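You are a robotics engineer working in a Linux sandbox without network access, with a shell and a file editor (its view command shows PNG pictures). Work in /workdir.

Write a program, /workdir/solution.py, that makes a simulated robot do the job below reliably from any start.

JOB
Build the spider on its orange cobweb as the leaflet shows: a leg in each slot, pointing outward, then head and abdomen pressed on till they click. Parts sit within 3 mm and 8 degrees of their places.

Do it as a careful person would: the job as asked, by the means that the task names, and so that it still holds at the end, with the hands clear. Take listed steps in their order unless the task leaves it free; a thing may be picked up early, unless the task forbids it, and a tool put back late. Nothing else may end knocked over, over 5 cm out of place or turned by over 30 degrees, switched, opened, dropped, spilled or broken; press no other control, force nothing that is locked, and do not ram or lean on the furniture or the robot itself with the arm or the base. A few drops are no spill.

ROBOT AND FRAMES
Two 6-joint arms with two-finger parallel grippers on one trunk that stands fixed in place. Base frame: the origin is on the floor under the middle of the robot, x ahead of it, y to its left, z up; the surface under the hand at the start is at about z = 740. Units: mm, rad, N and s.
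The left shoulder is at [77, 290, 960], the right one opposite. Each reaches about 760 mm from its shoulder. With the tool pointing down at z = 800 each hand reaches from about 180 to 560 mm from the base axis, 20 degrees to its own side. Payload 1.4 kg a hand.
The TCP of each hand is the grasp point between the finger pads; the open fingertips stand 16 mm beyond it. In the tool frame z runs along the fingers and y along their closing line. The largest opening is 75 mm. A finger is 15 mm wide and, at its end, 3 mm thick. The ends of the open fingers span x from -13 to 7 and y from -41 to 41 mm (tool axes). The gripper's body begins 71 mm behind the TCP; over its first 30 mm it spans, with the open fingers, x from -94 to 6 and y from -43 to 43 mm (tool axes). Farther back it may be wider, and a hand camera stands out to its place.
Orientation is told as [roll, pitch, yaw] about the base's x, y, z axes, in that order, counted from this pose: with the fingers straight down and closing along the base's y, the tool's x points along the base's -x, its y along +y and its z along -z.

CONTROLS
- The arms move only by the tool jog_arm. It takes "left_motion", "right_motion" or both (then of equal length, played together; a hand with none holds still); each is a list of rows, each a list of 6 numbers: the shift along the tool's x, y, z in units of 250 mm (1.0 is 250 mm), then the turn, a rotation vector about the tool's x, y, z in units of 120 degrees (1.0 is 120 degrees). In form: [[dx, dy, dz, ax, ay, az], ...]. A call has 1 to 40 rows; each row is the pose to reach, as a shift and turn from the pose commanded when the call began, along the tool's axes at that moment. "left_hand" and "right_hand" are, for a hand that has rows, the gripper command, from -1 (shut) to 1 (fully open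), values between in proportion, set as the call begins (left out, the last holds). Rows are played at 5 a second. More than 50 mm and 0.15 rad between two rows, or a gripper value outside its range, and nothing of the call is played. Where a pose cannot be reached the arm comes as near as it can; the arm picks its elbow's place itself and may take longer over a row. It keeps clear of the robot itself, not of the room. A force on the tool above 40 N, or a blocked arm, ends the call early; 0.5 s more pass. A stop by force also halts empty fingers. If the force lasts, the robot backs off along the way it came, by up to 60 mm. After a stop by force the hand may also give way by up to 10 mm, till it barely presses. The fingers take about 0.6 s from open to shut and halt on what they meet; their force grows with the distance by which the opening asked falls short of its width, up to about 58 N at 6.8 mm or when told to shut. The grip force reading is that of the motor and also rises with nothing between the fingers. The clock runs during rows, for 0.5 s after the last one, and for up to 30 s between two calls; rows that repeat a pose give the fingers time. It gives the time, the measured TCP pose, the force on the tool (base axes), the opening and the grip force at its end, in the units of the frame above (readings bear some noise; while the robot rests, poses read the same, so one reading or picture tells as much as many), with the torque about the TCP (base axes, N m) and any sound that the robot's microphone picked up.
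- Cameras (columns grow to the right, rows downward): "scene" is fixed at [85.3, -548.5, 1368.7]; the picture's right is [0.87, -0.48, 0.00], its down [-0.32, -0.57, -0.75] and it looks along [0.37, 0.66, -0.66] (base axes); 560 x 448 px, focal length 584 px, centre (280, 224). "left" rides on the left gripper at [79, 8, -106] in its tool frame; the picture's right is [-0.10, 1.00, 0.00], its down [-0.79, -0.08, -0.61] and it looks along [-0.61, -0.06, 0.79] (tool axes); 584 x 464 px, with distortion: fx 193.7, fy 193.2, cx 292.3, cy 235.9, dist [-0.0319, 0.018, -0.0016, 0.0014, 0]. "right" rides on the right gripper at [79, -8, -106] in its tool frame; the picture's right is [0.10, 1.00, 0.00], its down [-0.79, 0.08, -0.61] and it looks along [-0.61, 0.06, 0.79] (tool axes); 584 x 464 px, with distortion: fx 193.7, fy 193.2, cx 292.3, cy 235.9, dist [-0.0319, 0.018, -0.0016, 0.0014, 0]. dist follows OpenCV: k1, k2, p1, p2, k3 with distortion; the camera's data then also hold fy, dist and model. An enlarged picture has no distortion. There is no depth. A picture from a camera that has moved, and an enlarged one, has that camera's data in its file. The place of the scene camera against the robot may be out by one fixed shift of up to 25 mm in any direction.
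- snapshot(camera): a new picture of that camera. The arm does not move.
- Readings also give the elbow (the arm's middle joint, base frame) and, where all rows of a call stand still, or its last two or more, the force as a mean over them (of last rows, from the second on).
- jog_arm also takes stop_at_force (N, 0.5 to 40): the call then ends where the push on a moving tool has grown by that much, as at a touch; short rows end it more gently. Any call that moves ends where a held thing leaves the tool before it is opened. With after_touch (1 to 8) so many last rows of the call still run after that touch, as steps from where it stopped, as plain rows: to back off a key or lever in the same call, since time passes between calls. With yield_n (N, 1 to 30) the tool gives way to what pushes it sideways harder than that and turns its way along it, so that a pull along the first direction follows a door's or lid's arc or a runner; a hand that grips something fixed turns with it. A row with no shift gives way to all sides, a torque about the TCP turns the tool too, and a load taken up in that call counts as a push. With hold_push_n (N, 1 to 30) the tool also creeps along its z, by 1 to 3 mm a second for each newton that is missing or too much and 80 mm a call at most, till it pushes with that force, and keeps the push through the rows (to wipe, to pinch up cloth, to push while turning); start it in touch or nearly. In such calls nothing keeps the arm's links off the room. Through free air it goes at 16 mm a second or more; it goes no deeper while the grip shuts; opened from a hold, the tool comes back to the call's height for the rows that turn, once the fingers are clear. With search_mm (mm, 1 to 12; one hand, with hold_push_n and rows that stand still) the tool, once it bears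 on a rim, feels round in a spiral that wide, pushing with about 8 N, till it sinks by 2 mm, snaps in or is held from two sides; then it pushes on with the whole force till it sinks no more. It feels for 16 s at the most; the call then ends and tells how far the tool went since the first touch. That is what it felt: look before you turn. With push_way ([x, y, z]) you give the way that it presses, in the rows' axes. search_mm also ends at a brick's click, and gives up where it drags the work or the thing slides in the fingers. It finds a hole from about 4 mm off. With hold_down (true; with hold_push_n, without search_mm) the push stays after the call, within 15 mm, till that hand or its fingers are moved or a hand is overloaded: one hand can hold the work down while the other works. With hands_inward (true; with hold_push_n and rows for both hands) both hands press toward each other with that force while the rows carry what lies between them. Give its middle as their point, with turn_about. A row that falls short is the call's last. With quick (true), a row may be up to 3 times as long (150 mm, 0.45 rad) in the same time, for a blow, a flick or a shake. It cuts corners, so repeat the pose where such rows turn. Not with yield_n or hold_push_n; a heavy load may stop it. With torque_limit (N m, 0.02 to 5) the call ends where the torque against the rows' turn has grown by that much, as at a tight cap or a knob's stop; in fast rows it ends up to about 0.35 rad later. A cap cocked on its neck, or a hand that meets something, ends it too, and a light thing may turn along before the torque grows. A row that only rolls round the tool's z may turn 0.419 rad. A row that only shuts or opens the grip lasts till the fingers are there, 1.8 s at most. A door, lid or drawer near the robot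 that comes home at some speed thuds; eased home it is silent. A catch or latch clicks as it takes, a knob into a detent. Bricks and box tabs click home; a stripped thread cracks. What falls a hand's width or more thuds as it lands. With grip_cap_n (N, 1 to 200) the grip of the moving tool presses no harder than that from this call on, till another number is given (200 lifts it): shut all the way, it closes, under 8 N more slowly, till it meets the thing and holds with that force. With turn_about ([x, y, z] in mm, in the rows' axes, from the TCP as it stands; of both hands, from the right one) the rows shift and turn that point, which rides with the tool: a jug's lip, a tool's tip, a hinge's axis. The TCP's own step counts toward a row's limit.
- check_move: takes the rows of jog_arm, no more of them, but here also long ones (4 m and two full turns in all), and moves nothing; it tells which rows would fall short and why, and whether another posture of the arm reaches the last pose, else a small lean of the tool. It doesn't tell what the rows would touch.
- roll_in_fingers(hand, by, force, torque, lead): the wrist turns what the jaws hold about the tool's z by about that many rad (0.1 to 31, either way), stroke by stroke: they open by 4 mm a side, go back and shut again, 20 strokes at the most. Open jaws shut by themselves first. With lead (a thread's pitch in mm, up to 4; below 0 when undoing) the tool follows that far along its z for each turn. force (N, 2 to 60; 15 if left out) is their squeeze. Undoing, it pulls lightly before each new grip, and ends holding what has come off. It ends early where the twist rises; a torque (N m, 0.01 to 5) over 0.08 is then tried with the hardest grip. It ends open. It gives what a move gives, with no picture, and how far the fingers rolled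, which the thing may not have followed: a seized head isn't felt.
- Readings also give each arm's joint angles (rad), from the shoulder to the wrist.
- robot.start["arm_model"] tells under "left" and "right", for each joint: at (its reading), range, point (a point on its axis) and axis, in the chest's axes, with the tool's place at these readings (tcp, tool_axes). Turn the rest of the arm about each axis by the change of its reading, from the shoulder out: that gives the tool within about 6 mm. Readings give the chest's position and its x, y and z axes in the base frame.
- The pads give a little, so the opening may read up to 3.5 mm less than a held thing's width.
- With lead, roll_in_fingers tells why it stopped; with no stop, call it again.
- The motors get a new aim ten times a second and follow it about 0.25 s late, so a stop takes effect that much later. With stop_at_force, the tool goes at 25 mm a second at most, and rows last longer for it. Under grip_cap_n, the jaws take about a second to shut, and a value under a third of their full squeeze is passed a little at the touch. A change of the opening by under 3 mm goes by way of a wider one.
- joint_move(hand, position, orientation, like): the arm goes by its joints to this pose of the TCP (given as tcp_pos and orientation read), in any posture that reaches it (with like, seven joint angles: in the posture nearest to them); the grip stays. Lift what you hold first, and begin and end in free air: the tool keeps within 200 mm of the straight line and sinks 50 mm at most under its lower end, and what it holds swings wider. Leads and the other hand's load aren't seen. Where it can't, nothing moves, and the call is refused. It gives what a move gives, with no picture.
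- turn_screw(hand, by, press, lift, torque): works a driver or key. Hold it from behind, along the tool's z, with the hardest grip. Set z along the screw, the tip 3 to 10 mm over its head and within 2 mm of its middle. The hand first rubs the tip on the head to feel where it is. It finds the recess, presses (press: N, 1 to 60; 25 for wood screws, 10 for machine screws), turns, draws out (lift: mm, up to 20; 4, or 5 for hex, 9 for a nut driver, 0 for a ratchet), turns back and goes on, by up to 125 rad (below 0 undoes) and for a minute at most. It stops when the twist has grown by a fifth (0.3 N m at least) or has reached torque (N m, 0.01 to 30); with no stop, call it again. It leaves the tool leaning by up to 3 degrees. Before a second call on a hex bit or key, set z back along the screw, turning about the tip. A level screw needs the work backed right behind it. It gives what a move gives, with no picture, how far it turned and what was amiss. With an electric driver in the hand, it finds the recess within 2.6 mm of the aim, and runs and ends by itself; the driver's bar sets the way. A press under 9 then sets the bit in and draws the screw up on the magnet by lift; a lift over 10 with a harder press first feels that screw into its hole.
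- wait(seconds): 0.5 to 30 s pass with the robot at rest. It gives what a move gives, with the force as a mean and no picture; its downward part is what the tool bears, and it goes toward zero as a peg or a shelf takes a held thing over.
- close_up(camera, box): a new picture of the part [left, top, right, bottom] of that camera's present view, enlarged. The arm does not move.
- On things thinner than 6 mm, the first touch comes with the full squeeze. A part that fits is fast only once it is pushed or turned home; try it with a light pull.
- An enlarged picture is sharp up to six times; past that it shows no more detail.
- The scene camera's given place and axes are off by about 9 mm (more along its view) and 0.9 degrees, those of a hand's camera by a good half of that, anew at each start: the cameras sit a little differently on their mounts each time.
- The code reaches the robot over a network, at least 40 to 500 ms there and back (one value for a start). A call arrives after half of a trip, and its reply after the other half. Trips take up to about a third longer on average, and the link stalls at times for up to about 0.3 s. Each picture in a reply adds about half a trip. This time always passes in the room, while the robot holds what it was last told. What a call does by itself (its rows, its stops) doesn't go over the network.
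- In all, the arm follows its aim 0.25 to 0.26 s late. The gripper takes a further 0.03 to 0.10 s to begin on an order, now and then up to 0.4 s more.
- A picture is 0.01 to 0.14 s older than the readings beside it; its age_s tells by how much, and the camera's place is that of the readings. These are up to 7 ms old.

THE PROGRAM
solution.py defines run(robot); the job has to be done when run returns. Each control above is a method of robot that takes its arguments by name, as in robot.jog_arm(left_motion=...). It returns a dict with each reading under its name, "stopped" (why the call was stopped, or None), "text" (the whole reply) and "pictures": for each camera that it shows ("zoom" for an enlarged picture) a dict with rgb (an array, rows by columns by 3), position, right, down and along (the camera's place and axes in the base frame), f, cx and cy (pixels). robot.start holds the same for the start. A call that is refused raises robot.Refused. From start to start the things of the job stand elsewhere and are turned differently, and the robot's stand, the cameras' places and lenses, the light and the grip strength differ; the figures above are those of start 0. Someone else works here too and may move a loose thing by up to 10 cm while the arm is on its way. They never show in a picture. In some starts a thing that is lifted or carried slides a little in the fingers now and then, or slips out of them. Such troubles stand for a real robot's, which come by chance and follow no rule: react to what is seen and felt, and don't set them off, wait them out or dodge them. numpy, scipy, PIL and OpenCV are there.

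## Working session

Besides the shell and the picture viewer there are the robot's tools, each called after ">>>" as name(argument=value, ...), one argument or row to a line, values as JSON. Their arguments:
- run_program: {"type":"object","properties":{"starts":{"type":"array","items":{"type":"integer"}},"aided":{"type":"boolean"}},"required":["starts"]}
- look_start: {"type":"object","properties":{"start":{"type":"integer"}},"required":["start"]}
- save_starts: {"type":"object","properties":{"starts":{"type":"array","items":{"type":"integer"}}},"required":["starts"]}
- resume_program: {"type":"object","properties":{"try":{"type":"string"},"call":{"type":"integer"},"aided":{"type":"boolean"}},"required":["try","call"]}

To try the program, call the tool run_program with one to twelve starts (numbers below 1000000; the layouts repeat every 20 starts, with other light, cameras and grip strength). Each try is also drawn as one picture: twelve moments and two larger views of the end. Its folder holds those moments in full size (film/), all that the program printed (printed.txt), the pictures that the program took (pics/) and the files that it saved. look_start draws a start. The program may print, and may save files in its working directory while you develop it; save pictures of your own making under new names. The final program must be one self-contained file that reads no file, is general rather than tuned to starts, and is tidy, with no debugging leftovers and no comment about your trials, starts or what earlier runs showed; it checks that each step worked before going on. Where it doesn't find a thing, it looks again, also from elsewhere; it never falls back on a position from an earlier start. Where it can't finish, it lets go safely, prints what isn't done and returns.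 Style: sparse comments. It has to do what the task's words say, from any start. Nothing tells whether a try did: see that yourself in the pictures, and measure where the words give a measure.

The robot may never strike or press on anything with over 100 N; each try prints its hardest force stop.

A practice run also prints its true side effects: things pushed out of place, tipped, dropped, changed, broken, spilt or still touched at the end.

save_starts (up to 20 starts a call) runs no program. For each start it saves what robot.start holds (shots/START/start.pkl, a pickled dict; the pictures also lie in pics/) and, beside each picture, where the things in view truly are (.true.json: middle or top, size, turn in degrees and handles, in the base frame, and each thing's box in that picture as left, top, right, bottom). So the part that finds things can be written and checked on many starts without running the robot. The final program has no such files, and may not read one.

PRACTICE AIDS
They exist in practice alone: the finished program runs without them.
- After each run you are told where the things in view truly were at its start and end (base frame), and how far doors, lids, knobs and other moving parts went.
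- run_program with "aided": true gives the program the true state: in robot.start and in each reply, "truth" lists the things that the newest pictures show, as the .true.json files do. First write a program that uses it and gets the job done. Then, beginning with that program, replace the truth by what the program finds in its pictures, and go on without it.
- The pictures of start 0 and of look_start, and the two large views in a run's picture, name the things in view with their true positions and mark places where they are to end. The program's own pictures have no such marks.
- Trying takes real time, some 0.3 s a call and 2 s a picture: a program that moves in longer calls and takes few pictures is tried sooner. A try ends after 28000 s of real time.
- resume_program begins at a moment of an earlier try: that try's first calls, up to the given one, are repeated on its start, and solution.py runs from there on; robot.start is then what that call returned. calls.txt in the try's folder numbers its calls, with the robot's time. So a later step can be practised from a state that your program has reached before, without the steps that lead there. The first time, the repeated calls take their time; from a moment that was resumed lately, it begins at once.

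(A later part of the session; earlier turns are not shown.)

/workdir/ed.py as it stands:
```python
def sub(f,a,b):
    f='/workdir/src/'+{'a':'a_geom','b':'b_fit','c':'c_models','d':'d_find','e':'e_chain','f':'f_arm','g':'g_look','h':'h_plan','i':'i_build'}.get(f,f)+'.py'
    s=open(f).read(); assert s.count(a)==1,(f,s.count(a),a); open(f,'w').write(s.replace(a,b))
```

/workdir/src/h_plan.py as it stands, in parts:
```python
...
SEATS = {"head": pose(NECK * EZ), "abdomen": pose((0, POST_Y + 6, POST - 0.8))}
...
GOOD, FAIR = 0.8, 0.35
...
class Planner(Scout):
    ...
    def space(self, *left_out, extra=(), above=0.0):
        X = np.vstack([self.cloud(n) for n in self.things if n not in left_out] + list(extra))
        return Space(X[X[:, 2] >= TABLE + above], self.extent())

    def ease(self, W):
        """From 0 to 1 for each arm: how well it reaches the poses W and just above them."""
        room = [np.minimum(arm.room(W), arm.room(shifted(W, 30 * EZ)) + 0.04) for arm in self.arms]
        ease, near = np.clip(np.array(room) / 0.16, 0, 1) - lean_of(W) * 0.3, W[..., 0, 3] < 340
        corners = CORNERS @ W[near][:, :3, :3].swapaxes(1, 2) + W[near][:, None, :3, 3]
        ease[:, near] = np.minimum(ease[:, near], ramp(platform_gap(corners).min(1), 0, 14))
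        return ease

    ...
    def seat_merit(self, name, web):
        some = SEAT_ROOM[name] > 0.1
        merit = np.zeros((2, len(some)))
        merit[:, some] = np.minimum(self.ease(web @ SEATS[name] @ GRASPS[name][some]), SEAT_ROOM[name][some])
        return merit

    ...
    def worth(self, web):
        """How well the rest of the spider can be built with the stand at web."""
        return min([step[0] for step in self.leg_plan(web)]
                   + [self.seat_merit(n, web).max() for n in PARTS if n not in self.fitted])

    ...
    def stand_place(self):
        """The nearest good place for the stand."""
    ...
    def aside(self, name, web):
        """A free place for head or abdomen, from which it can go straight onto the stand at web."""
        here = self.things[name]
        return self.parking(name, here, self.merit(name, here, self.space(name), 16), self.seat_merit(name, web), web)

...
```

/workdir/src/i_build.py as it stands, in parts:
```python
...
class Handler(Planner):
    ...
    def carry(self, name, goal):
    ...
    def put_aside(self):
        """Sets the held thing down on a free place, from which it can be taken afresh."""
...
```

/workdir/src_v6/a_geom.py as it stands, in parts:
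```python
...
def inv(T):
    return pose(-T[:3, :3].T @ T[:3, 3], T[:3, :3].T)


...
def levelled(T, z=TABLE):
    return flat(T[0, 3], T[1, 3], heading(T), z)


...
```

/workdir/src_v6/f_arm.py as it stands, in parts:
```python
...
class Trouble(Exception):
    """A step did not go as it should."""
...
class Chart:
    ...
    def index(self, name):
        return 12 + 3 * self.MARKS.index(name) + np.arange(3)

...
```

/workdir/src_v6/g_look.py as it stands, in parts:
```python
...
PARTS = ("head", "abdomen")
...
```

```bash
cd /workdir && cat src/x12.py && cat src/g_look.py && cat src/f_arm.py && ls runs | tail -14 && cat build.sh ev.sh
```

```text
@guarded
def run(robot):
    b = Builder(robot)
    rng = np.random.default_rng(int(abs(robot.start["left_tcp_pos"][0]) * 10))
    todo = [int(rng.choice([2, 4, 6, 8])), 9]
    step = b.step

    def wrapped():
        if todo and not b.hold and len(b.filled) + len(b.fitted) == todo[0] and "web" in b.things:
            todo.pop(0)
            old = b.things["web"]
            space = b.space("web")
            for _ in range(300):
                T = shifted(old, (rng.uniform(45, 85), rng.uniform(-35, 35), 0))
                take = b.merit("web", old, b.space("web", extra=[b.legs_on(old)]), 16)
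                if T[0, 3] < 545 and space.tree.query(b.cloud("web", T))[0].min() > 12 and b.merit("web", T, space, 12, take).max() > 0.3:
                    say("INJECT", fmt(old), fmt(T))
                    b.carry("web", T)
                    b.things["web"] = old
                    for arm in b.arms:
                        arm.park()
                    break
        step()

    b.step = wrapped
    b.build()
    print(b.undone())


# ---------------------------------------------------------------- looking for the kit

RACKS = ("rack0", "rack1")
PARTS = ("head", "abdomen")
# x, y, z of the left hand, its heading and its lean in degrees; the right hand mirrors them.
LOOKOUTS = ((285, 125, 1050, -12, 20), (300, 140, 990, -10, 0), (400, 110, 980, -10, 22), (420, 170, 960, -80, 10),
            (330, 230, 970, -25, 10))


class Scout:
    def __init__(self, robot):
        self.link = Link(robot)
        self.arms = [Arm(self.link, name) for name in HANDS]
        self.chart = Chart(self.arms)
        self.things = self.chart.things
        self.racked = {}

    def balance(self, arm, view):
        """Takes the camera's colour cast from the palest things in its view."""
        c = view.rgb[(view.mask == 0) & (bright(view.rgb) < 250)]
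        white = np.median(c[c.min(1) >= np.percentile(c.min(1), 88)], 0)
        arm.gain = arm.gain * np.array([1.07, 1.0, 0.94]) * white.mean() / white

    def find_web(self, arm, view):
        for T in spot_web(view, arm.camera):
            r = fit(view, web_outline, T, spread(25, 4), reaches=pixels(view, T, (22, 14, 8, 4)))
            if r.share < 0.25 or not on_table(arm.camera, r, 70):
                continue
            near = arm.picture((arm.camera @ r.T)[:3, 3], 112)
            r = settle_web(near, r.T, spread(25, 4))
            T = post_side(near, r.T)
            if r.share > 0.4 and r.hits > 100 and T is not None and on_table(arm.camera, r, 45):
                self.chart.sighted(arm, "web", fit(near, web_and_slots, T, spread(25, 4), reaches=(3, 3)))
                return True
        return False

    def find_racks(self, arm, view):
        model, sigma = rack_model(BERTHS), spread(15, (2, 2, 6))
        for T in spot_racks(view, arm.camera):
            free = [n for n in RACKS if n not in self.things]
            middle = apply(arm.camera @ T, 20 * EX + 25 * EZ)
            if not free or any(norm(middle[:2] - self.things[n][:2, 3]) < 110 for n in RACKS if n not in free):
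                continue
            near = arm.picture(middle, 110)
            guesses = [T @ pose(y * EY) for y in (0, -42, 42)]
            r = max((search(near, model, S, sigma, 14, (0, -4, 4), enough=0.6) for S in guesses), key=lambda r: r.hits)
            r = fit(near, model, r.T, sigma, reaches=(5, 3, 3))
            filled = [colour_at(near, r.T, LEG_SPINE[8:] + y * EY, lambda c: ramp(bright(c), 130, 100)) for y in BERTHS]
            if r.share > 0.4 and on_table(arm.camera, r) and all(len(f) > 8 and f.mean() > 0.6 for f in filled):
                self.chart.sighted(arm, free[0], r)
                self.racked[free[0]] = list(BERTHS)

    def find_part(self, arm, view, name):
        for T in (spot_head if name == "head" else spot_abdomen)(view, arm.camera):
            p = (arm.camera @ T)[:3, 3]
            if any(norm(p[:2] - S[:2, 3]) < (90 if n == "web" else 30) for n, S in self.things.items()):
                continue
            r = settle_part(arm.picture(p + 15 * EZ, 55), name, T, spread((20, 20, 4), (1, 1, 20)), 22)
            if r.share > 0.5 and r.hits > 55 and on_table(arm.camera, r, 15):
                self.chart.put(name, arm.camera @ r.T)
                return

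    def survey(self, wanted):
        """Looks from one place after another till all that is wanted is on the chart."""
        for x, y, z, yaw, lean in LOOKOUTS:
            for arm in self.arms:
                if all(n in self.things for n in wanted) and all(a.calibrated for a in self.arms):
                    return
                self.make_way(arm)
                T = pose((x, y * arm.side, z), facing(yaw * arm.side * DEG, lean * DEG))
                fresh = not arm.calibrated
                arm.move(arm.overhead(arm.aim), arm.eased(T), step=35, opening=75 if fresh else None)
                if fresh:
                    arm.calibrate()
                    if not arm.calibrated:
                        continue
                view = arm.picture()
                if fresh:
                    self.balance(arm, view)
                    view.rgb *= np.float32(arm.gain)
                if fresh or "web" not in self.things:
                    self.find_web(arm, view)
                if not all(n in self.things for n in RACKS):
                    self.find_racks(arm, view)
                for name in PARTS:
                    if name in wanted and name not in self.things:
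                        self.find_part(arm, view, name)
        missing = [n for n in wanted if n not in self.things]
        if missing:
            raise Lost("could not find: " + ", ".join(missing))

    def make_way(self, arm):
        for other in self.arms:
            if other is not arm:
                other.park()


# ---------------------------------------------------------------- one arm with its camera

ROW = np.r_[np.full(3, 250.0), np.full(3, 120 * DEG)]
CRUISE = TABLE + 140


class Trouble(Exception):
    """A step did not go as it should."""


class Lost(Trouble):
    """A thing was not found, even after looking from everywhere."""


class Link:
    """The robot, with its latest readings and a count of the clicks heard."""

    def __init__(self, robot):
        self.robot, self.readings, self.clicks = robot, dict(robot.start), 0

    def call(self, control, **arguments):
        try:
            reply = getattr(self.robot, control)(**arguments)
        except self.robot.Refused as refusal:
            raise Trouble(f"{control} was refused: {refusal}") from refusal
        self.readings.update(reply)
        self.clicks += any(word in str(reply.get("heard")) for word in ("snap", "click"))
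        return reply


class Arm:
    def __init__(self, link, name):
        start = link.readings
        self.link, self.name, self.side = link, name, 1 if name == "left" else -1
        self.chain = Chain(start["arm_model"][name], np.array(start["chest position"], float))
        self.offsets, self.gain, self.calibrated = np.zeros(6), np.ones(3), False
        self.lens = View(start["pictures"][name])
        self.mount = inv(self.read) @ camera_pose(start["pictures"][name])
        self.command, self.doubt = self.read, 0.25
        self.clasped, self.shunned = None, []

    def reading(self, key):
        return np.array(self.link.readings[f"{self.name}_{key}"], float)

    @property
    def read(self):
        return pose(self.reading("tcp_pos"), Rotation.from_euler("xyz", self.reading("orientation")).as_matrix() @ DOWN)

    @property
    def tool(self):
        return self.chain.offset_by(self.read, self.offsets)

    @property
    def aim(self):
        return self.chain.offset_by(self.command, self.offsets)

    @property
    def camera(self):
        return self.tool @ self.mount

    @property
    def width(self):
        return float(self.reading("width"))

    @property
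    def load(self):
        return max(0.0, float(self.reading("contact_force")[2]))

    @property
    def emptied(self):
        return self.clasped is not None and self.width < self.clasped - 3

    def room(self, T):
        room = self.chain.room(T, self.offsets)
        for S in self.shunned:
            near = np.linalg.norm(T[..., :2, 3] - S[:2, 3], axis=-1) < 25
            alike = (T[..., :3, :3] * S[:3, :3]).sum((-1, -2)) > 2.96
            room = np.where(near & alike, np.minimum(room, 0.04), room)
        return room

    def eased(self, T, room=0.1):
        """T, tipped as little as needed to be within easy reach."""
        axis = rot(EZ * self.chain.solve(T)[0][0])[:, 1]
        tips = [pose(T[:3, 3], rot(axis * a * DEG) @ T[:3, :3]) for a in sorted(range(-40, 41, 2), key=abs)]
        return tips[int(np.argmax(np.minimum(self.room(np.array(tips)), room)))]

    def line(self, A, B, step):
        """Poses from A to B: straight, but drawn in where that would overstretch the arm."""
        (a, b), ends = self.chain.solve(np.array([A, B]))
        n = int(max(1, np.ceil(norm(B[:3, 3] - A[:3, 3]) / step), np.ceil(np.abs(b - a)[[0, 4, 5]].sum() / 0.11),
                    np.ceil(abs((b - a)[1:4].sum()) / 0.06)))
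        path = []
        for t in np.arange(1, n + 1) / n:
            T = pose(A[:3, 3] + t * (B[:3, 3] - A[:3, 3]), self.chain.tool(a + t * (b - a))[:3, :3])
            q, reach = self.chain.solve(T)
            lack = min(0.12, ends[0] + t * (ends[1] - ends[0])) - reach
            path.append(shifted(T, -105 * max(0.0, lack) * rot(EZ * q[0])[:, 0]))
        return path

    def play(self, poses, opening=None, **options):
        goal, poses = poses[-1], [self.chain.offset_by(T, -self.offsets) for T in poses]
        options[self.name + "_motion"] = [(untwist(inv(self.command) @ T) / ROW).tolist() for T in poses]
        if opening is not None:
            options[self.name + "_hand"], self.clasped = float(np.clip(opening / 37.5 - 1, -1, 1)), None
        reply = self.link.call("jog_arm", **options)
        lag = untwist(inv(poses[-1]) @ self.read)
        # The commanded pose is not reported, so it is kept track of here.
        if "push_way" in options and not reply["stopped"]:
            way = np.array(options["push_way"])
            self.command, self.doubt = poses[-1] @ pose(way * (lag[:3] @ way + 2 + 0.42 * self.load)), 0.5
        elif reply["stopped"] or norm(lag / spread(7, 2.5)) > 1:
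            self.command, self.doubt = self.read, 0.5
        else:
            self.command, self.doubt = poses[-1] @ twist(self.doubt * lag), max(0.25, 0.75 * self.doubt)
        if self.emptied:
            raise Trouble(f"the {self.name} hand lost what it held")
        if reply["stopped"] or ("push_way" not in options and norm(lag / spread(16, 6)) > 1):
            self.shunned.append(goal)
            raise Trouble(f"the {self.name} arm fell short: {reply['stopped'] or 'out of reach'}")

    def move(self, *goals, step=25.0, opening=None):
        """Goes through the goals in free air."""
        path = [self.aim]
        for T in goals:
            path += self.line(path[-1], T, step)
        for k in range(1, len(path), 39):
            piece = path[k:k + 39]
            self.play(piece + piece[-1:], opening)
            opening = None

    def press(self, force, rows):
        """Sinks till it bears on something with that force."""
        self.play([self.aim] * rows, hold_push_n=force, push_way=(self.aim[:3, :3].T @ -EZ).tolist())

    def let_go(self, opening):
        """Stops pressing, then opens."""
        self.play([shifted(self.tool, 0.25 * self.load * EZ)] * 2)
        self.grip(opening)

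    def rise(self, mm):
        self.move(shifted(self.aim, min(mm, 25) * EZ), self.eased(shifted(self.aim, mm * EZ), 0.08), step=8)

    def overhead(self, T):
        return self.eased(shifted(T, EZ * max(0.0, CRUISE - T[2, 3])))

    def travel(self, T, opening=None):
        """Up and across to above T."""
        if opening is not None and abs(opening - self.width) < 1:
            opening = None
        self.move(self.overhead(self.aim), self.overhead(T), opening=opening)

    def lower(self, *goals, step=10.0):
        self.move(*goals, step=step)
        if self.load > 12 and self.tool[2, 3] > goals[-1][2, 3] + 4:
            raise Trouble(f"the {self.name} hand met something on its way down")

    def hover(self, T, height):
        self.lower(self.eased(shifted(T, height * EZ)), step=12)

    def park(self):
        T = pose((250, 390 * self.side, 960), facing(0))
        if norm(self.tool[:3, 3] - T[:3, 3]) > 60:
            self.move(self.overhead(self.aim), self.eased(T), step=35)

    def vantage(self, target, offset):
        """A pose with the camera about offset from target, and target clear of the fingers."""
        for back in range(0, 300, 15):
            eye = target + offset - back * EX
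            yaw = 0.6 * np.arctan2(*(eye - self.chain.base)[1::-1])
            ahead = (target - eye) @ rot(EZ * yaw)
            R = facing(yaw, np.arctan2(ahead[0], -ahead[2]) - 9 * DEG)
            T = pose(eye - R @ self.mount[:3, 3], R)
            if self.room(T) > 0.08:
                break
        return T

    def grip(self, opening):
        self.play([self.aim] * 4, opening)

    def picture(self, at=None, radius=0.0, masked=True):
        """The whole view, or an enlargement round the point at."""
        if at is None:
            pic = self.link.call("snapshot", camera=self.name)["pictures"][self.name]
        else:
            p = apply(inv(self.camera), at)
            size = np.array([self.lens.w, self.lens.h])
            half = size / 2 * np.clip(2 * radius * self.lens.f[0] * norm(p) / max(p[2], 20) ** 2 / size[1], 1 / 6, 0.9)
            middle = np.clip(self.lens.project(p), half + 1, size - half - 1)
            box = [int(round(v)) for v in np.r_[middle - half, middle + half]]
            pic = self.link.call("close_up", camera=self.name, box=box)["pictures"]["zoom"]
        view = View(pic, self.gain)
        if masked:
            view.mask = self.own_shape(view)
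        return view

    def own_shape(self, view):
        mask = np.zeros((view.h, view.w), np.uint8)
        finger = np.stack([FINGER_NEAR, FINGER_NEAR * [1, 0, 1], FINGER_FAR], 1)
        pieces = [V for i in range(3) for V in both_fingers(finger[i:i + 2].reshape(-1, 3), self.width + 0.6)]
        for V in pieces + [lattice((-94, 8), (-58, 58), (-60, -104)), lattice((-80, -8), (-34, 34), (-100, -135))]:
            uv = np.clip(view.project(apply(inv(self.mount), V)), -3000, 3000)
            cv2.fillConvexPoly(mask, cv2.convexHull(np.round(uv).astype(np.int32)), 1)
        return cv2.dilate(mask, np.ones((5, 5), np.uint8))

    def calibrate(self):
        """Finds where the camera really sits from the outline of the open fingers."""
        view = self.picture(apply(self.tool, (7, 0, -4)), 47, masked=False)
        model, T, way = finger_model(self.width), inv(self.mount), unit(self.mount[:3, 3])
        guesses = [search(view, model, T @ pose(d * way), spread(8, 0.4), 16, keep=3).T for d in (-12, -6, 0, 6, 12)]
        r = max((fit(view, model, S, spread(6, 0.4), T) for S in guesses), key=lambda r: r.hits)
        if r.share > 0.55:
            self.mount, self.calibrated = inv(r.T), True


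class Chart:
    """Where things stand. Sightings of the web and the racks also teach the arms their joint offsets."""

    MARKS = ("web", "rack0", "rack1")

    def __init__(self, arms):
        self.arms, self.things = arms, {}
        self.cov = np.diag(np.r_[np.tile(np.array([0.8, 1.5, 2, 2.5, 2, 3]) * DEG, 2), np.ones(9)] ** 2)

    def index(self, name):
        return 12 + 3 * self.MARKS.index(name) + np.arange(3)

    def put(self, name, T):
        self.things[name] = T if name == "stray" else levelled(T)
        if name in self.MARKS:
            self.loosen(name, 60, 20)

    def loosen(self, name, mm, deg):
        k = self.index(name)
        self.cov[k, k] += spread(mm, deg)[[0, 1, 5]] ** 2

    def sighted(self, arm, name, r):
        seen = arm.camera @ r.T
        if name not in self.things:
            self.put(name, seen)

        def gap(A, B):
            return np.r_[A[:3, 3] - B[:3, 3], rotvec(A[:3, :3] @ B[:3, :3].T)]

        joints = 6 * self.arms.index(arm) + np.arange(6)
        self.cov[joints, joints] += (0.12 * DEG) ** 2
        H = np.zeros((6, len(self.cov)))
        for k, dq in zip(joints, np.eye(6) * 1e-4):
            H[:, k] = gap(seen, arm.chain.offset_by(arm.read, arm.offsets + dq) @ arm.mount @ r.T) / 1e-4
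        H[[0, 1, 5], self.index(name)] = 1
        turn, lever = np.kron(np.eye(2), seen[:3, :3]), np.eye(6)
        lever[:3, 3:] = np.cross(np.eye(3), seen[:3, 3] - arm.tool[:3, 3]).T
        noise = turn @ r.cov @ turn.T + lever @ np.diag(spread(1.2, 0.3) ** 2) @ lever.T
        surprise = gap(seen, self.things[name])
        if name == "web" and surprise @ np.linalg.solve(H @ self.cov @ H.T + noise, surprise) > 30:
            self.loosen(name, 30, 10)
        K = self.cov @ H.T @ np.linalg.inv(H @ self.cov @ H.T + noise)
        x = K @ surprise
        self.cov = self.cov - K @ H @ self.cov
        for k, a in enumerate(self.arms):
            a.offsets = a.offsets + x[6 * k:6 * k + 6]
        for mark in set(self.MARKS) & set(self.things):
            T, d = self.things[mark], x[self.index(mark)]
            self.things[mark] = flat(T[0, 3] + d[0], T[1, 3] + d[1], heading(T) + d[2])
035_start87
035_start88
035_start90
035_start93
035_start95
035_start96
035_start97
035_start99
036_start14
036_start15
036_start3
036_start4
036_start7
036_start9
#!/bin/sh
cd /workdir && cat src/[a-w]_*.py src/z_debug.py ${1:+src/$1.py} > solution.py && python3 -c "import ast;ast.parse(open('solution.py').read())" && wc -l solution.py
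#!/bin/sh
# ev.sh RUN a b : events
grep -vE "^#[0-9]+ (rack|web 0.[6-9]|web 1|leg shows|aimed|inspect|LEG|held)" $1/said.txt | awk -F'[# ]' -v a=${2:-0} -v b=${3:-9999} '$2>=a && $2<=b' | sed -E 's/([0-9]\.[0-9]{2})[0-9]+/\1/g; s/ +/ /g' | cut -c1-110
```

```bash
cd /workdir && for s in 4 9; do echo == $s; grep -nE "INJECT|CARRY|PART|TROUBLE|ASIDE|set down|CHECK" runs/036_start$s/said.txt | cut -c1-170 | awk '!seen[substr($0, index($0," "))]++' | head -30; done; cat src/z_debug.py; ls runs/036_start9
```

```text
== 4
6:#25 CARRY head left (371.2 20.9 0.0 y-96.2 t0.0) (342.5 137.4 0.0 y-96.2 t0.0) 0
10:#35 set down (341.5 136.8 -0.2 y-96.4 t0.1) 4.8 45.9
12:#39 CARRY abdomen right (348.6 -92.0 0.0 y-47.9 t0.0) (342.5 -147.6 0.0 y-47.9 t0.0) 0
16:#50 set down (344.3 -146.4 -1.1 y-48.0 t0.2) 4.8 48.2
18:#54 CARRY web right (516.5 -27.3 0.0 y-86.6 t0.0) (446.5 -7.3 0.0 y-86.6 t0.0) 16
21:#62 set down (445.7 -7.6 -0.1 y-86.5 t0.2) 5.6 32.9
116:#204 INJECT (445.5 -7.0 0.0 y-86.1 t0.0) (512.7 -41.9 0.0 y-86.1 t0.0)
117:#204 CARRY web right (445.5 -7.0 0.0 y-86.1 t0.0) (512.7 -41.9 0.0 y-86.1 t0.0) 24
120:#213 set down (515.5 -43.3 -2.1 y-86.2 t0.2) 5.5 33.0
129:#227 TROUBLE the web is not where it was 
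140:#251 CARRY web right (516.9 -42.8 0.0 y-86.1 t0.0) (476.9 -42.8 0.0 y-101.1 t0.0) 24
143:#259 set down (476.0 -41.7 -0.7 y-100.9 t0.2) 4.7 33.0
169:#293 PART head right 0.90 20
182:#315 CHECK 0.67 [-0.07  0.32  1.17  0.79 -0.33  0.64]
183:#315 INJECT (475.6 -43.4 0.0 y-101.5 t0.0) (538.7 -12.4 0.0 y-101.5 t0.0)
184:#315 CARRY web right (475.6 -43.4 0.0 y-101.5 t0.0) (538.7 -12.4 0.0 y-101.5 t0.0) 30
187:#323 set down (537.4 -12.5 -1.2 y-101.5 t0.4) 3.7 45.3
189:#328 PART abdomen right 0.90 20
199:#349 TROUBLE the right arm fell short: out of reach 
200:#350 TROUBLE found no free place for the abdomen 
== 9
6:#25 CARRY abdomen right (334.1 -12.8 0.0 y-134.7 t0.0) (330.2 -204.1 0.0 y-134.7 t0.0) 0
10:#37 set down (329.3 -206.2 -2.8 y-135.1 t0.1) 7.0 48.3
12:#41 CARRY web right (504.3 -27.7 0.0 y-86.9 t0.0) (414.3 -37.7 0.0 y-101.9 t0.0) 0
15:#49 set down (413.9 -38.3 0.3 y-101.3 t0.1) 5.0 32.8
101:#170 INJECT (412.2 -41.1 0.0 y-101.8 t0.0) (476.7 -25.4 0.0 y-101.8 t0.0)
102:#170 CARRY web left (412.2 -41.1 0.0 y-101.8 t0.0) (476.7 -25.4 0.0 y-101.8 t0.0) 24
105:#178 set down (476.4 -23.4 -0.7 y-101.3 t0.2) 4.6 33.1
114:#192 TROUBLE the web is not where it was 
149:#240 PART head right 0.95 10
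162:#262 CHECK 0.68 [-0.37  0.43  0.89  1.26 -0.08  0.35]
163:#262 INJECT (476.0 -23.4 0.0 y-100.9 t0.0) (525.8 -38.6 0.0 y-100.9 t0.0)
164:#262 CARRY web right (476.0 -23.4 0.0 y-100.9 t0.0) (525.8 -38.6 0.0 y-100.9 t0.0) 20
167:#270 set down (525.4 -40.5 -0.5 y-101.1 t0.1) 3.8 45.8
169:#275 PART abdomen right 0.45 25
181:#303 TROUBLE found no free place for the abdomen 


# ---- development hooks
import pickle as _pk, time as _tm, traceback as _tb
np.set_printoptions(precision=2, suppress=True, linewidth=170)
LOG = []
_call = Link.call
def _logged(self, control, **a):
    try:
        r = _call(self, control, **a)
    except Exception as e:
        LOG.append((control, a, e.__class__.__name__ + ':' + str(e))); raise
    LOG.append((control, a, {k: ({c: {x: y for x, y in p.items() if x != 'rgb'} for c, p in v.items()} if k == 'pictures' else v) for k, v in r.items()}))
    return r
Link.call = _logged
SAID = []
def say(*a):
    SAID.append(' '.join(str(x) for x in ('#%d' % len(LOG),) + a))
    if ECHO: print(SAID[-1])
ECHO = False
def fmt(T): return '(%.1f %.1f %.1f y%.1f t%.1f)' % (T[0, 3], T[1, 3], T[2, 3] - TABLE, heading(T) / DEG, tilt(T) / DEG)
def guarded(f):
    def run(robot):
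        t = _tm.process_time()
        try: f(robot)
        except Exception as e: SAID.append(_tb.format_exc()); print('#%d' % len(LOG), 'EXC', repr(e)[:200])
        finally:
            if type(robot).__name__ != 'Replay': open('said.txt', 'w').write('\n'.join(SAID) + '\n'); _pk.dump(({k: v for k, v in robot.start.items() if k != 'pictures'}, LOG), open('log.pkl', 'wb'))
            print('calls', len(LOG), 'pics', sum(c[0] in ('snapshot', 'close_up') for c in LOG), 'cpu %.0f' % (_tm.process_time() - t))
    return run
def extra(o): return ' | '.join(l.replace('the force on the tool changed by as much as was asked; the commanded pose now lies on the row','')[:130] for l in o['text'].split('\n') if l.strip() and not l.startswith(('left_', 'right_', 'chest', 'time_s', 'left joints', 'right joints')))
calls.txt
film
film.png
log.pkl
pics
printed.txt
said.txt
solution.py
```

```bash
cd /workdir && for s in 4 9 14 15; do echo == $s; tail -n 40 runs/036_start$s/said.txt | cut -c1-150 | awk '!seen[substr($0, index($0," "))]++' | tail -16; done
```

```text
== 4
#318 web 0.95 241 [ 1.56  1.36 -0.83 -0.09  0.02 -0.23]
#321 web 0.87 168 [-1.33  0.08 -0.12  0.05  0.02  0.09]
#323 set down (537.4 -12.5 -1.2 y-101.5 t0.4) 3.7 45.3
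#327 web 0.93 217 [-0.63  1.03  0.55  0.05  0.16  0.03]
#328 PART abdomen right 0.90 20
#331 abdomen 0.81 111 [ 1.37  0.25 -2.46 -0.25  0.23  0.49]
#335 in hand 0.72 97 [-0.07 -1.45  1.34  0.62  0.2  -0.92] 48.3
#335 held [-0.07  0.29  2.32  0.45  0.29 -1.03] 48.3
#337 in hand 0.73 98 [ 0.14 -0.73  0.23 -0.4  -0.26  0.42] 48.3
#338 web 0.17 24 [18.52 -5.46  2.33 -2.02 -4.32 -0.92]
#338 TROUBLE the web is not where it was 
#345 in hand 0.68 91 [ 0.3  -1.    0.38 -0.5  -0.56  1.07] 48.3
#346 web 0.97 88 [-0.59 -0.99  0.    0.05 -0.09 -0.38]
#348 web 1.00 55 [-0.57 -0.85 -0.45 -0.07 -0.25 -0.2 ]
#349 TROUBLE the right arm fell short: out of reach 
#350 TROUBLE found no free place for the abdomen 
== 9
#265 web 0.97 270 [ 1.35 -0.26 -1.21 -0.1  -0.01 -0.16]
#268 web 0.93 187 [-1.15 -0.41  0.51  0.13  0.06 -0.03]
#270 set down (525.4 -40.5 -0.5 y-101.1 t0.1) 3.8 45.8
#274 web 0.93 252 [-0.39  0.31  0.49  0.04  0.12  0.11]
#275 PART abdomen right 0.45 25
#278 abdomen 0.80 107 [ 0.3  -0.19 -2.51  0.63 -0.57  0.27]
#282 in hand 0.85 100 [ 0.01 -3.22  0.63 -1.49 -0.11  0.32] 48.4
#282 held [ 0.01 -3.61  0.08 -1.34  0.09  0.28] 48.4
#284 in hand 0.84 98 [ 0.02 -0.51  0.12 -0.24  0.07 -0.15] 48.4
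#285 web 0.10 15 [ 7.59 19.23  8.23  2.86 -3.64  5.27]
#285 TROUBLE the web is not where it was 
#292 in hand 0.83 98 [ 0.12 -0.51  0.18 -0.21 -0.23  0.27] 48.4
#293 web 1.00 107 [-3.31 -1.21 -0.62  0.03  0.   -0.14]
#295 web 1.00 69 [-0.54 -0.32 -0.43  0.04  0.04 -0.06]
#297 web 0.16 6 [ 24.1    6.9  -42.59  -1.42   2.58  -2.87]
#303 TROUBLE found no free place for the abdomen 
== 14
#330 in hand 0.84 113 [ 0.11 -0.3   0.85 -0.03 -0.11  0.17] 48.4
#330 held [ 0.11 -0.4   0.43  0.08 -0.31 -0.07] 48.4
#333 set down (356.4 -62.9 -1.8 y-101.2 t0.2) 4.3 48.4
#337 abdomen 0.83 149 [-0.21  0.97 -2.1   0.2   0.19  0.25]
#337 PART abdomen left 0.45 25
#341 abdomen 0.66 87 [ 1.82  3.41 -0.67  0.94 -0.42 -0.16]
#345 in hand 0.77 88 [-0.21 -2.43  2.2  -0.46  0.2  -0.13] 48.3
#345 held [-0.22 -2.33  2.33 -0.56  0.2  -0.29] 48.3
#347 in hand 0.67 77 [ 0.06 -0.13  0.04  0.14 -0.05 -0.53] 48.3
#348 web 0.10 14 [ 5.62  3.83 -7.26  0.35  0.52 -1.06]
#348 TROUBLE the web is not where it was 
#357 in hand 0.76 88 [-0.22 -0.57  0.13 -0.14  0.22 -0.83] 48.3
#358 web 1.00 68 [-1.02 -3.32  0.09 -0.41 -0.03  0.54]
#360 web 0.97 44 [-0.19 -0.61 -0.29  0.11  0.04  0.22]
#361 TROUBLE the left arm fell short: out of reach 
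#362 TROUBLE found no free place for the abdomen 
== 15
#313 in hand 0.72 112 [ 0.03  0.22  1.65 -0.25  0.28 -0.21] 48.4
#313 held [ 0.03  1.84  0.52 -0.09  0.18 -0.34] 48.4
#317 set down (333.9 -147.8 -1.7 y-149.6 t0.1) 7.5 48.4
#321 abdomen 0.88 157 [ 0.87  0.19 -2.73  0.14 -0.67 -0.06]
#321 PART abdomen right 0.81 20
#324 abdomen 0.78 107 [-0.87 -0.15 -2.71  0.29 -0.42  0.69]
#328 in hand 0.68 93 [ 0.05 -0.36  1.32  0.37 -0.07  0.54] 48.5
#328 held [ 0.05 -0.72 -0.56  0.47 -0.04  0.62] 48.5
#330 in hand 0.72 99 [ 0.03 -0.75  0.29 -0.33 -0.08  0.14] 48.5
#331 web 0.11 17 [23.57 21.01 15.1   0.81  0.99 -6.16]
#331 TROUBLE the web is not where it was 
#338 in hand 0.69 95 [ 0.12 -0.84  0.41 -0.21 -0.1  -0.2 ] 48.5
#339 web 0.99 97 [-0.29 -1.77 -0.28 -0.04  0.08 -0.2 ]
#341 web 1.00 66 [-0.1  -0.97 -0.11 -0.06 -0.04 -0.12]
#342 TROUBLE the right arm fell short: out of reach 
#343 TROUBLE found no free place for the abdomen 
```

View /workdir/runs/036_start9/film.png

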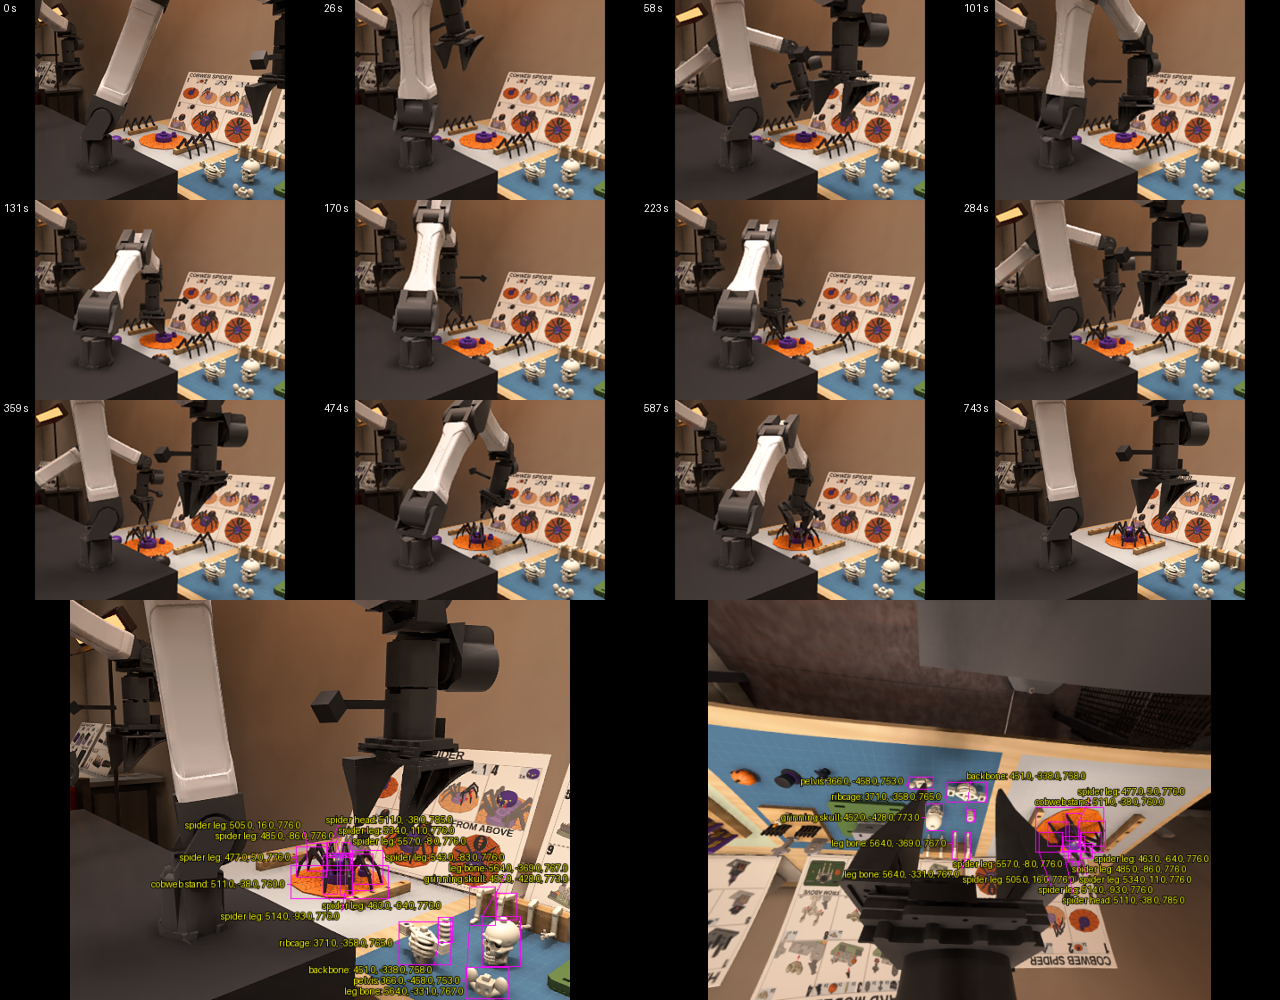

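```bash
cd /workdir && cat ed.py && python3 - <<'E'
from ed import sub
sub('i', '''        if name in PARTS:
            here, wanted = levelled(here), self.seat_merit(name, web)
''', '''        if name in PARTS:
            web = self.stand_place() if self.worth(web) < FAIR else web
            here, wanted = levelled(here), self.seat_merit(name, web)
            wanted = wanted if wanted.max() > FAIR else 1.0
''')
sub('i', '''        web = self.things["web"]
        merit = self.merit(name, self.things[name], self.space(name), 16, self.seat_merit(name, web))
        if merit.max() < FAIR:
            return self.carry(name, self.aside(name, web))
''', '''        web = self.things["web"]
        seat = self.seat_merit(name, web)
        if seat.max() < 0.15:
            raise Trouble(f"the seat of the {name} is out of reach")
        merit = self.merit(name, self.things[name], self.space(name), 16, seat)
        if merit.max() < min(FAIR, 0.7 * seat.max()):
            return self.carry(name, self.aside(name, web))
''')
sub('i', '''        name, arm, clicks = self.hold.name, self.hold.arm, self.link.clicks
        try:
''', '''        name, arm, clicks = self.hold.name, self.hold.arm, self.link.clicks
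        if self.ease(self.things["web"] @ SEATS[name] @ inv(self.hold.T)[None])[self.arms.index(arm)] < 0.1:
            return self.put_aside()
        try:
''')
sub('i', 'self.worth(self.things["web"]) < 0.25', 'self.worth(self.things["web"]) < FAIR')
E
grep -n "worth" src/*.py; ./build.sh x12
```

```text
def sub(f,a,b):
    f='/workdir/src/'+{'a':'a_geom','b':'b_fit','c':'c_models','d':'d_find','e':'e_chain','f':'f_arm','g':'g_look','h':'h_plan','i':'i_build'}.get(f,f)+'.py'
    s=open(f).read(); assert s.count(a)==1,(f,s.count(a),a); open(f,'w').write(s.replace(a,b))
src/h_plan.py:186:    def worth(self, web):
src/h_plan.py:201:        best, score = web, self.worth(web)
src/h_plan.py:216:                value = min(self.worth(T), np.minimum(take, self.ease(T @ GRASPS["web"])).max(), GOOD) - cost
src/i_build.py:198:            web = self.stand_place() if self.worth(web) < FAIR else web
src/i_build.py:561:        elif self.arranged_at is None or (self.arranged_at < self.setbacks and self.worth(self.things["web"]) < FAIR):
2162 solution.py
```

>>> run_program(
  starts=[4,9,14,15,2,12],
)

```text
start 4: the program ran to its end; ended at 899 s after 388 calls; force stops 0; side effects: none; picture: runs/037_start4/film.png
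truly, at the start (base frame, mm): cobweb stand middle [519.0, -22.0, 760.0], turned -86.0 degrees; spider leg middle [438.0, 154.0, 772.0], turned 90.0 degrees; spider leg middle [480.0, 154.0, 772.0], turned 90.0 degrees; spider leg middle [522.0, 154.0, 772.0], turned 90.0 degrees; spider leg middle [564.0, 154.0, 772.0], turned 90.0 degrees; spider leg middle [438.0, -190.0, 772.0], turned -90.0 degrees; spider leg middle [480.0, -190.0, 772.0], turned -90.0 degrees; spider leg middle [522.0, -190.0, 772.0], turned -90.0 degrees; spider leg middle [564.0, -190.0, 772.0], turned -90.0 degrees; spider head middle [373.0, 24.0, 753.0], turned -95.0 degrees; spider abdomen middle [352.0, -88.0, 761.0], turned -47.0 degrees; pelvis middle [366.0, -458.0, 753.0], turned -80.0 degrees; ribcage middle [371.0, -358.0, 765.0], turned -98.0 degrees; grinning skull middle [452.0, -428.0, 773.0], turned -105.0 degrees; backbone middle [451.0, -338.0, 758.0], turned -70.0 degrees; graveyard plinth middle [501.0, -593.0, 771.0], turned -90.0 degrees
truly, at the end (base frame, mm): cobweb stand middle [497.0, -27.0, 760.0], turned -86.0 degrees; spider leg middle [534.0, 14.0, 776.0], turned 48.0 degrees; spider leg middle [458.0, -66.0, 776.0], turned -134.0 degrees; spider leg middle [485.0, -81.0, 776.0], turned -103.0 degrees; spider leg middle [507.0, 27.0, 776.0], turned 80.0 degrees; spider leg middle [453.0, 5.0, 776.0], turned 144.0 degrees; spider leg middle [477.0, 24.0, 776.0], turned 111.0 degrees; spider leg middle [515.0, -79.0, 776.0], turned -71.0 degrees; spider leg middle [540.0, -62.0, 776.0], turned -39.0 degrees; spider head middle [498.0, -27.0, 785.0], turned -85.0 degrees; spider abdomen middle [564.0, -22.0, 777.0], turned -85.0 degrees; ribcage middle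 [371.0, -358.0, 765.0], turned -98.0 degrees; pelvis middle [366.0, -458.0, 753.0], turned -80.0 degrees; grinning skull middle [452.0, -428.0, 773.0], turned -105.0 degrees; backbone middle [451.0, -338.0, 758.0], turned -70.0 degrees; leg bone middle [564.0, -369.0, 767.0], turned 180.0 degrees
Setback: the web is not where it was
Setback: the web is not where it was
[]
calls 388 pics 116 cpu 77

start 9: the program ran to its end; ended at 727 s after 332 calls; force stops 0; side effects: none; picture: runs/037_start9/film.png
truly, at the start (base frame, mm): cobweb stand middle [490.0, -26.0, 760.0], turned -86.0 degrees; spider leg middle [438.0, 154.0, 772.0], turned 90.0 degrees; spider leg middle [480.0, 154.0, 772.0], turned 90.0 degrees; spider leg middle [522.0, 154.0, 772.0], turned 90.0 degrees; spider leg middle [564.0, 154.0, 772.0], turned 90.0 degrees; spider leg middle [438.0, -190.0, 772.0], turned -90.0 degrees; spider leg middle [480.0, -190.0, 772.0], turned -90.0 degrees; spider leg middle [522.0, -190.0, 772.0], turned -90.0 degrees; spider leg middle [564.0, -190.0, 772.0], turned -90.0 degrees; spider head middle [332.0, 80.0, 753.0], turned -114.0 degrees; spider abdomen middle [320.0, -13.0, 761.0], turned -134.0 degrees; pelvis middle [366.0, -458.0, 753.0], turned -80.0 degrees; grinning skull middle [452.0, -428.0, 773.0], turned -105.0 degrees; ribcage middle [371.0, -358.0, 765.0], turned -98.0 degrees; graveyard plinth middle [501.0, -593.0, 771.0], turned -90.0 degrees; backbone middle [451.0, -338.0, 758.0], turned -70.0 degrees
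truly, at the end (base frame, mm): cobweb stand middle [458.0, -40.0, 760.0], turned -100.0 degrees; spider leg middle [410.0, -67.0, 776.0], turned -150.0 degrees; spider leg middle [503.0, -10.0, 776.0], turned 34.0 degrees; spider leg middle [432.0, -88.0, 776.0], turned -118.0 degrees; spider leg middle [480.0, 10.0, 776.0], turned 66.0 degrees; spider leg middle [423.0, 3.0, 776.0], turned 129.0 degrees; spider leg middle [451.0, 14.0, 776.0], turned 97.0 degrees; spider leg middle [490.0, -84.0, 776.0], turned -54.0 degrees; spider leg middle [461.0, -95.0, 776.0], turned -87.0 degrees; spider head middle [458.0, -40.0, 785.0], turned -100.0 degrees; spider abdomen middle [523.0, -52.0, 777.0], turned -101.0 degrees; ribcage middle [371.0, -358.0, 765.0], turned -98.0 degrees; pelvis middle [366.0, -458.0, 753.0], turned -80.0 degrees; grinning skull middle [452.0, -428.0, 773.0], turned -105.0 degrees; backbone middle [451.0, -338.0, 758.0], turned -70.0 degrees; leg bone middle [564.0, -369.0, 767.0], turned 180.0 degrees
Setback: the web is not where it was
Setback: the web is not where it was
[]
calls 332 pics 106 cpu 55

start 14: the program ran to its end; ended at 846 s after 401 calls; force stops 0; side effects: none; picture: runs/037_start14/film.png
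truly, at the start (base frame, mm): cobweb stand middle [501.0, 50.0, 760.0], turned -89.0 degrees; spider leg middle [438.0, 204.0, 772.0], turned 90.0 degrees; spider leg middle [480.0, 204.0, 772.0], turned 90.0 degrees; spider leg middle [522.0, 204.0, 772.0], turned 90.0 degrees; spider leg middle [564.0, 204.0, 772.0], turned 90.0 degrees; spider leg middle [438.0, -140.0, 772.0], turned -90.0 degrees; spider leg middle [480.0, -140.0, 772.0], turned -90.0 degrees; spider leg middle [522.0, -140.0, 772.0], turned -90.0 degrees; spider leg middle [564.0, -140.0, 772.0], turned -90.0 degrees; spider head middle [363.0, 136.0, 753.0], turned -90.0 degrees; spider abdomen middle [319.0, -60.0, 761.0], turned -101.0 degrees; pelvis middle [366.0, -408.0, 753.0], turned -80.0 degrees; ribcage middle [371.0, -308.0, 765.0], turned -98.0 degrees; grinning skull middle [452.0, -378.0, 773.0], turned -105.0 degrees; backbone middle [451.0, -288.0, 758.0], turned -70.0 degrees; graveyard plinth middle [501.0, -543.0, 771.0], turned -90.0 degrees
truly, at the end (base frame, mm): cobweb stand middle [482.0, 46.0, 760.0], turned -74.0 degrees; spider leg middle [480.0, -9.0, 776.0], turned -93.0 degrees; spider leg middle [451.0, 1.0, 776.0], turned -124.0 degrees; spider leg middle [510.0, 94.0, 776.0], turned 60.0 degrees; spider leg middle [480.0, 101.0, 776.0], turned 92.0 degrees; spider leg middle [509.0, -2.0, 776.0], turned -60.0 degrees; spider leg middle [530.0, 20.0, 776.0], turned -29.0 degrees; spider leg middle [452.0, 92.0, 776.0], turned 123.0 degrees; spider leg middle [432.0, 69.0, 776.0], turned 156.0 degrees; spider head middle [482.0, 46.0, 785.0], turned -75.0 degrees; spider abdomen middle [546.0, 64.0, 777.0], turned -74.0 degrees; pelvis middle [366.0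, -408.0, 753.0], turned -80.0 degrees; ribcage middle [371.0, -308.0, 765.0], turned -98.0 degrees; grinning skull middle [452.0, -378.0, 773.0], turned -105.0 degrees; backbone middle [451.0, -288.0, 758.0], turned -70.0 degrees; graveyard plinth middle [501.0, -543.0, 771.0], turned -90.0 degrees
Setback: the web is not where it was
Setback: the abdomen is not where it was
Setback: the web is not where it was
[]
calls 401 pics 125 cpu 69

start 15: the program ran to its end; ended at 766 s after 392 calls; force stops 0; side effects: none; picture: runs/037_start15/film.png
truly, at the start (base frame, mm): cobweb stand middle [476.0, -7.0, 760.0], turned -87.0 degrees; spider leg middle [438.0, 154.0, 772.0], turned 90.0 degrees; spider leg middle [480.0, 154.0, 772.0], turned 90.0 degrees; spider leg middle [522.0, 154.0, 772.0], turned 90.0 degrees; spider leg middle [564.0, 154.0, 772.0], turned 90.0 degrees; spider leg middle [438.0, -190.0, 772.0], turned -90.0 degrees; spider leg middle [480.0, -190.0, 772.0], turned -90.0 degrees; spider leg middle [522.0, -190.0, 772.0], turned -90.0 degrees; spider leg middle [564.0, -190.0, 772.0], turned -90.0 degrees; spider head middle [291.0, 86.0, 753.0], turned 9.0 degrees; spider abdomen middle [318.0, -40.0, 761.0], turned 169.0 degrees; pelvis middle [366.0, -458.0, 753.0], turned -80.0 degrees; ribcage middle [371.0, -358.0, 765.0], turned -98.0 degrees; grinning skull middle [452.0, -428.0, 773.0], turned -105.0 degrees; backbone middle [451.0, -338.0, 758.0], turned -70.0 degrees; graveyard plinth middle [501.0, -593.0, 771.0], turned -90.0 degrees
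truly, at the end (base frame, mm): cobweb stand middle [478.0, -39.0, 760.0], turned -116.0 degrees; spider leg middle [514.0, 3.0, 776.0], turned 50.0 degrees; spider leg middle [425.0, -52.0, 776.0], turned -166.0 degrees; spider leg middle [440.0, -79.0, 776.0], turned -133.0 degrees; spider leg middle [531.0, -22.0, 776.0], turned 18.0 degrees; spider leg middle [456.0, 11.0, 776.0], turned 113.0 degrees; spider leg middle [486.0, 15.0, 776.0], turned 82.0 degrees; spider leg middle [496.0, -91.0, 776.0], turned -71.0 degrees; spider leg middle [466.0, -93.0, 776.0], turned -102.0 degrees; spider head middle [478.0, -39.0, 785.0], turned -116.0 degrees; spider abdomen middle [538.0, -69.0, 777.0], turned -117.0 degrees; ribcage middle [371.0, -358.0, 765.0], turned -98.0 degrees; pelvis middle [366.0, -458.0, 753.0], turned -80.0 degrees; grinning skull middle [452.0, -428.0, 773.0], turned -105.0 degrees; backbone middle [451.0, -338.0, 758.0], turned -70.0 degrees; leg bone middle [564.0, -369.0, 767.0], turned 180.0 degrees
Setback: the abdomen is not where it was
Setback: the web is not where it was
Setback: the web is not where it was
[]
calls 392 pics 118 cpu 54

start 2: the program ran to its end; ended at 569 s after 290 calls; force stops 0; side effects: none; picture: runs/037_start2/film.png
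truly, at the start (base frame, mm): cobweb stand middle [380.0, -22.0, 760.0], turned -92.0 degrees; spider leg middle [338.0, 154.0, 772.0], turned 90.0 degrees; spider leg middle [380.0, 154.0, 772.0], turned 90.0 degrees; spider leg middle [422.0, 154.0, 772.0], turned 90.0 degrees; spider leg middle [464.0, 154.0, 772.0], turned 90.0 degrees; spider leg middle [338.0, -190.0, 772.0], turned -90.0 degrees; spider leg middle [380.0, -190.0, 772.0], turned -90.0 degrees; spider leg middle [422.0, -190.0, 772.0], turned -90.0 degrees; spider leg middle [464.0, -190.0, 772.0], turned -90.0 degrees; spider head middle [217.0, -222.0, 753.0], turned 11.0 degrees; spider abdomen middle [552.0, -10.0, 761.0], turned 122.0 degrees; backbone middle [351.0, -338.0, 758.0], turned -70.0 degrees; ribcage middle [271.0, -358.0, 765.0], turned -98.0 degrees; leg bone middle [464.0, -331.0, 767.0], turned 180.0 degrees; leg bone middle [464.0, -369.0, 767.0], turned 180.0 degrees; grinning skull middle [352.0, -428.0, 773.0], turned -105.0 degrees
truly, at the end (base frame, mm): cobweb stand middle [431.0, -32.0, 760.0], turned -92.0 degrees; spider leg middle [446.0, 21.0, 776.0], turned 75.0 degrees; spider leg middle [472.0, 5.0, 776.0], turned 42.0 degrees; spider leg middle [413.0, -84.0, 776.0], turned -109.0 degrees; spider leg middle [388.0, -66.0, 776.0], turned -141.0 degrees; spider leg middle [390.0, 5.0, 776.0], turned 138.0 degrees; spider leg middle [416.0, 21.0, 776.0], turned 106.0 degrees; spider leg middle [443.0, -85.0, 776.0], turned -77.0 degrees; spider leg middle [470.0, -71.0, 776.0], turned -46.0 degrees; spider head middle [431.0, -32.0, 785.0], turned -91.0 degrees; spider abdomen middle [498.0, -33.0, 777.0], turned -91.0 degrees; ribcage middle [271.0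, -358.0, 765.0], turned -98.0 degrees; grinning skull middle [352.0, -428.0, 773.0], turned -105.0 degrees; pelvis middle [266.0, -458.0, 753.0], turned -80.0 degrees; backbone middle [351.0, -338.0, 758.0], turned -70.0 degrees; leg bone middle [464.0, -369.0, 767.0], turned 180.0 degrees
Setback: the web is not where it was
[]
calls 290 pics 94 cpu 55

start 12: the program ran to its end; ended at 729 s after 301 calls; force stops 0; side effects: none; picture: runs/037_start12/film.png
truly, at the start (base frame, mm): cobweb stand middle [370.0, 23.0, 760.0], turned -91.0 degrees; spider leg middle [288.0, 204.0, 772.0], turned 90.0 degrees; spider leg middle [330.0, 204.0, 772.0], turned 90.0 degrees; spider leg middle [372.0, 204.0, 772.0], turned 90.0 degrees; spider leg middle [414.0, 204.0, 772.0], turned 90.0 degrees; spider leg middle [288.0, -140.0, 772.0], turned -90.0 degrees; spider leg middle [330.0, -140.0, 772.0], turned -90.0 degrees; spider leg middle [372.0, -140.0, 772.0], turned -90.0 degrees; spider leg middle [414.0, -140.0, 772.0], turned -90.0 degrees; spider head middle [481.0, 189.0, 753.0], turned -124.0 degrees; spider abdomen middle [498.0, -206.0, 761.0], turned -17.0 degrees; backbone middle [301.0, -288.0, 758.0], turned -70.0 degrees; leg bone middle [414.0, -281.0, 767.0], turned 180.0 degrees; ribcage middle [221.0, -308.0, 765.0], turned -98.0 degrees; leg bone middle [414.0, -319.0, 767.0], turned 180.0 degrees; grinning skull middle [302.0, -378.0, 773.0], turned -105.0 degrees
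truly, at the end (base frame, mm): cobweb stand middle [488.0, 32.0, 760.0], turned -91.0 degrees; spider leg middle [470.0, -20.0, 776.0], turned -109.0 degrees; spider leg middle [527.0, -7.0, 776.0], turned -45.0 degrees; spider leg middle [500.0, -21.0, 776.0], turned -77.0 degrees; spider leg middle [445.0, -2.0, 776.0], turned -141.0 degrees; spider leg middle [503.0, 85.0, 776.0], turned 74.0 degrees; spider leg middle [528.0, 69.0, 776.0], turned 43.0 degrees; spider leg middle [447.0, 68.0, 776.0], turned 138.0 degrees; spider leg middle [473.0, 84.0, 776.0], turned 106.0 degrees; spider head middle [488.0, 32.0, 785.0], turned -92.0 degrees; spider abdomen middle [555.0, 30.0, 777.0], turned -91.0 degrees; grinning skull middle [302.0, -378.0, 773.0], turned -105.0 degrees; ribcage middle [221.0, -308.0, 765.0], turned -98.0 degrees; pelvis middle [216.0, -408.0, 753.0], turned -80.0 degrees; backbone middle [301.0, -288.0, 758.0], turned -70.0 degrees; leg bone middle [414.0, -319.0, 767.0], turned 180.0 degrees
Setback: the web is not where it was
Setback: the web is not where it was
[]
calls 301 pics 97 cpu 43
```

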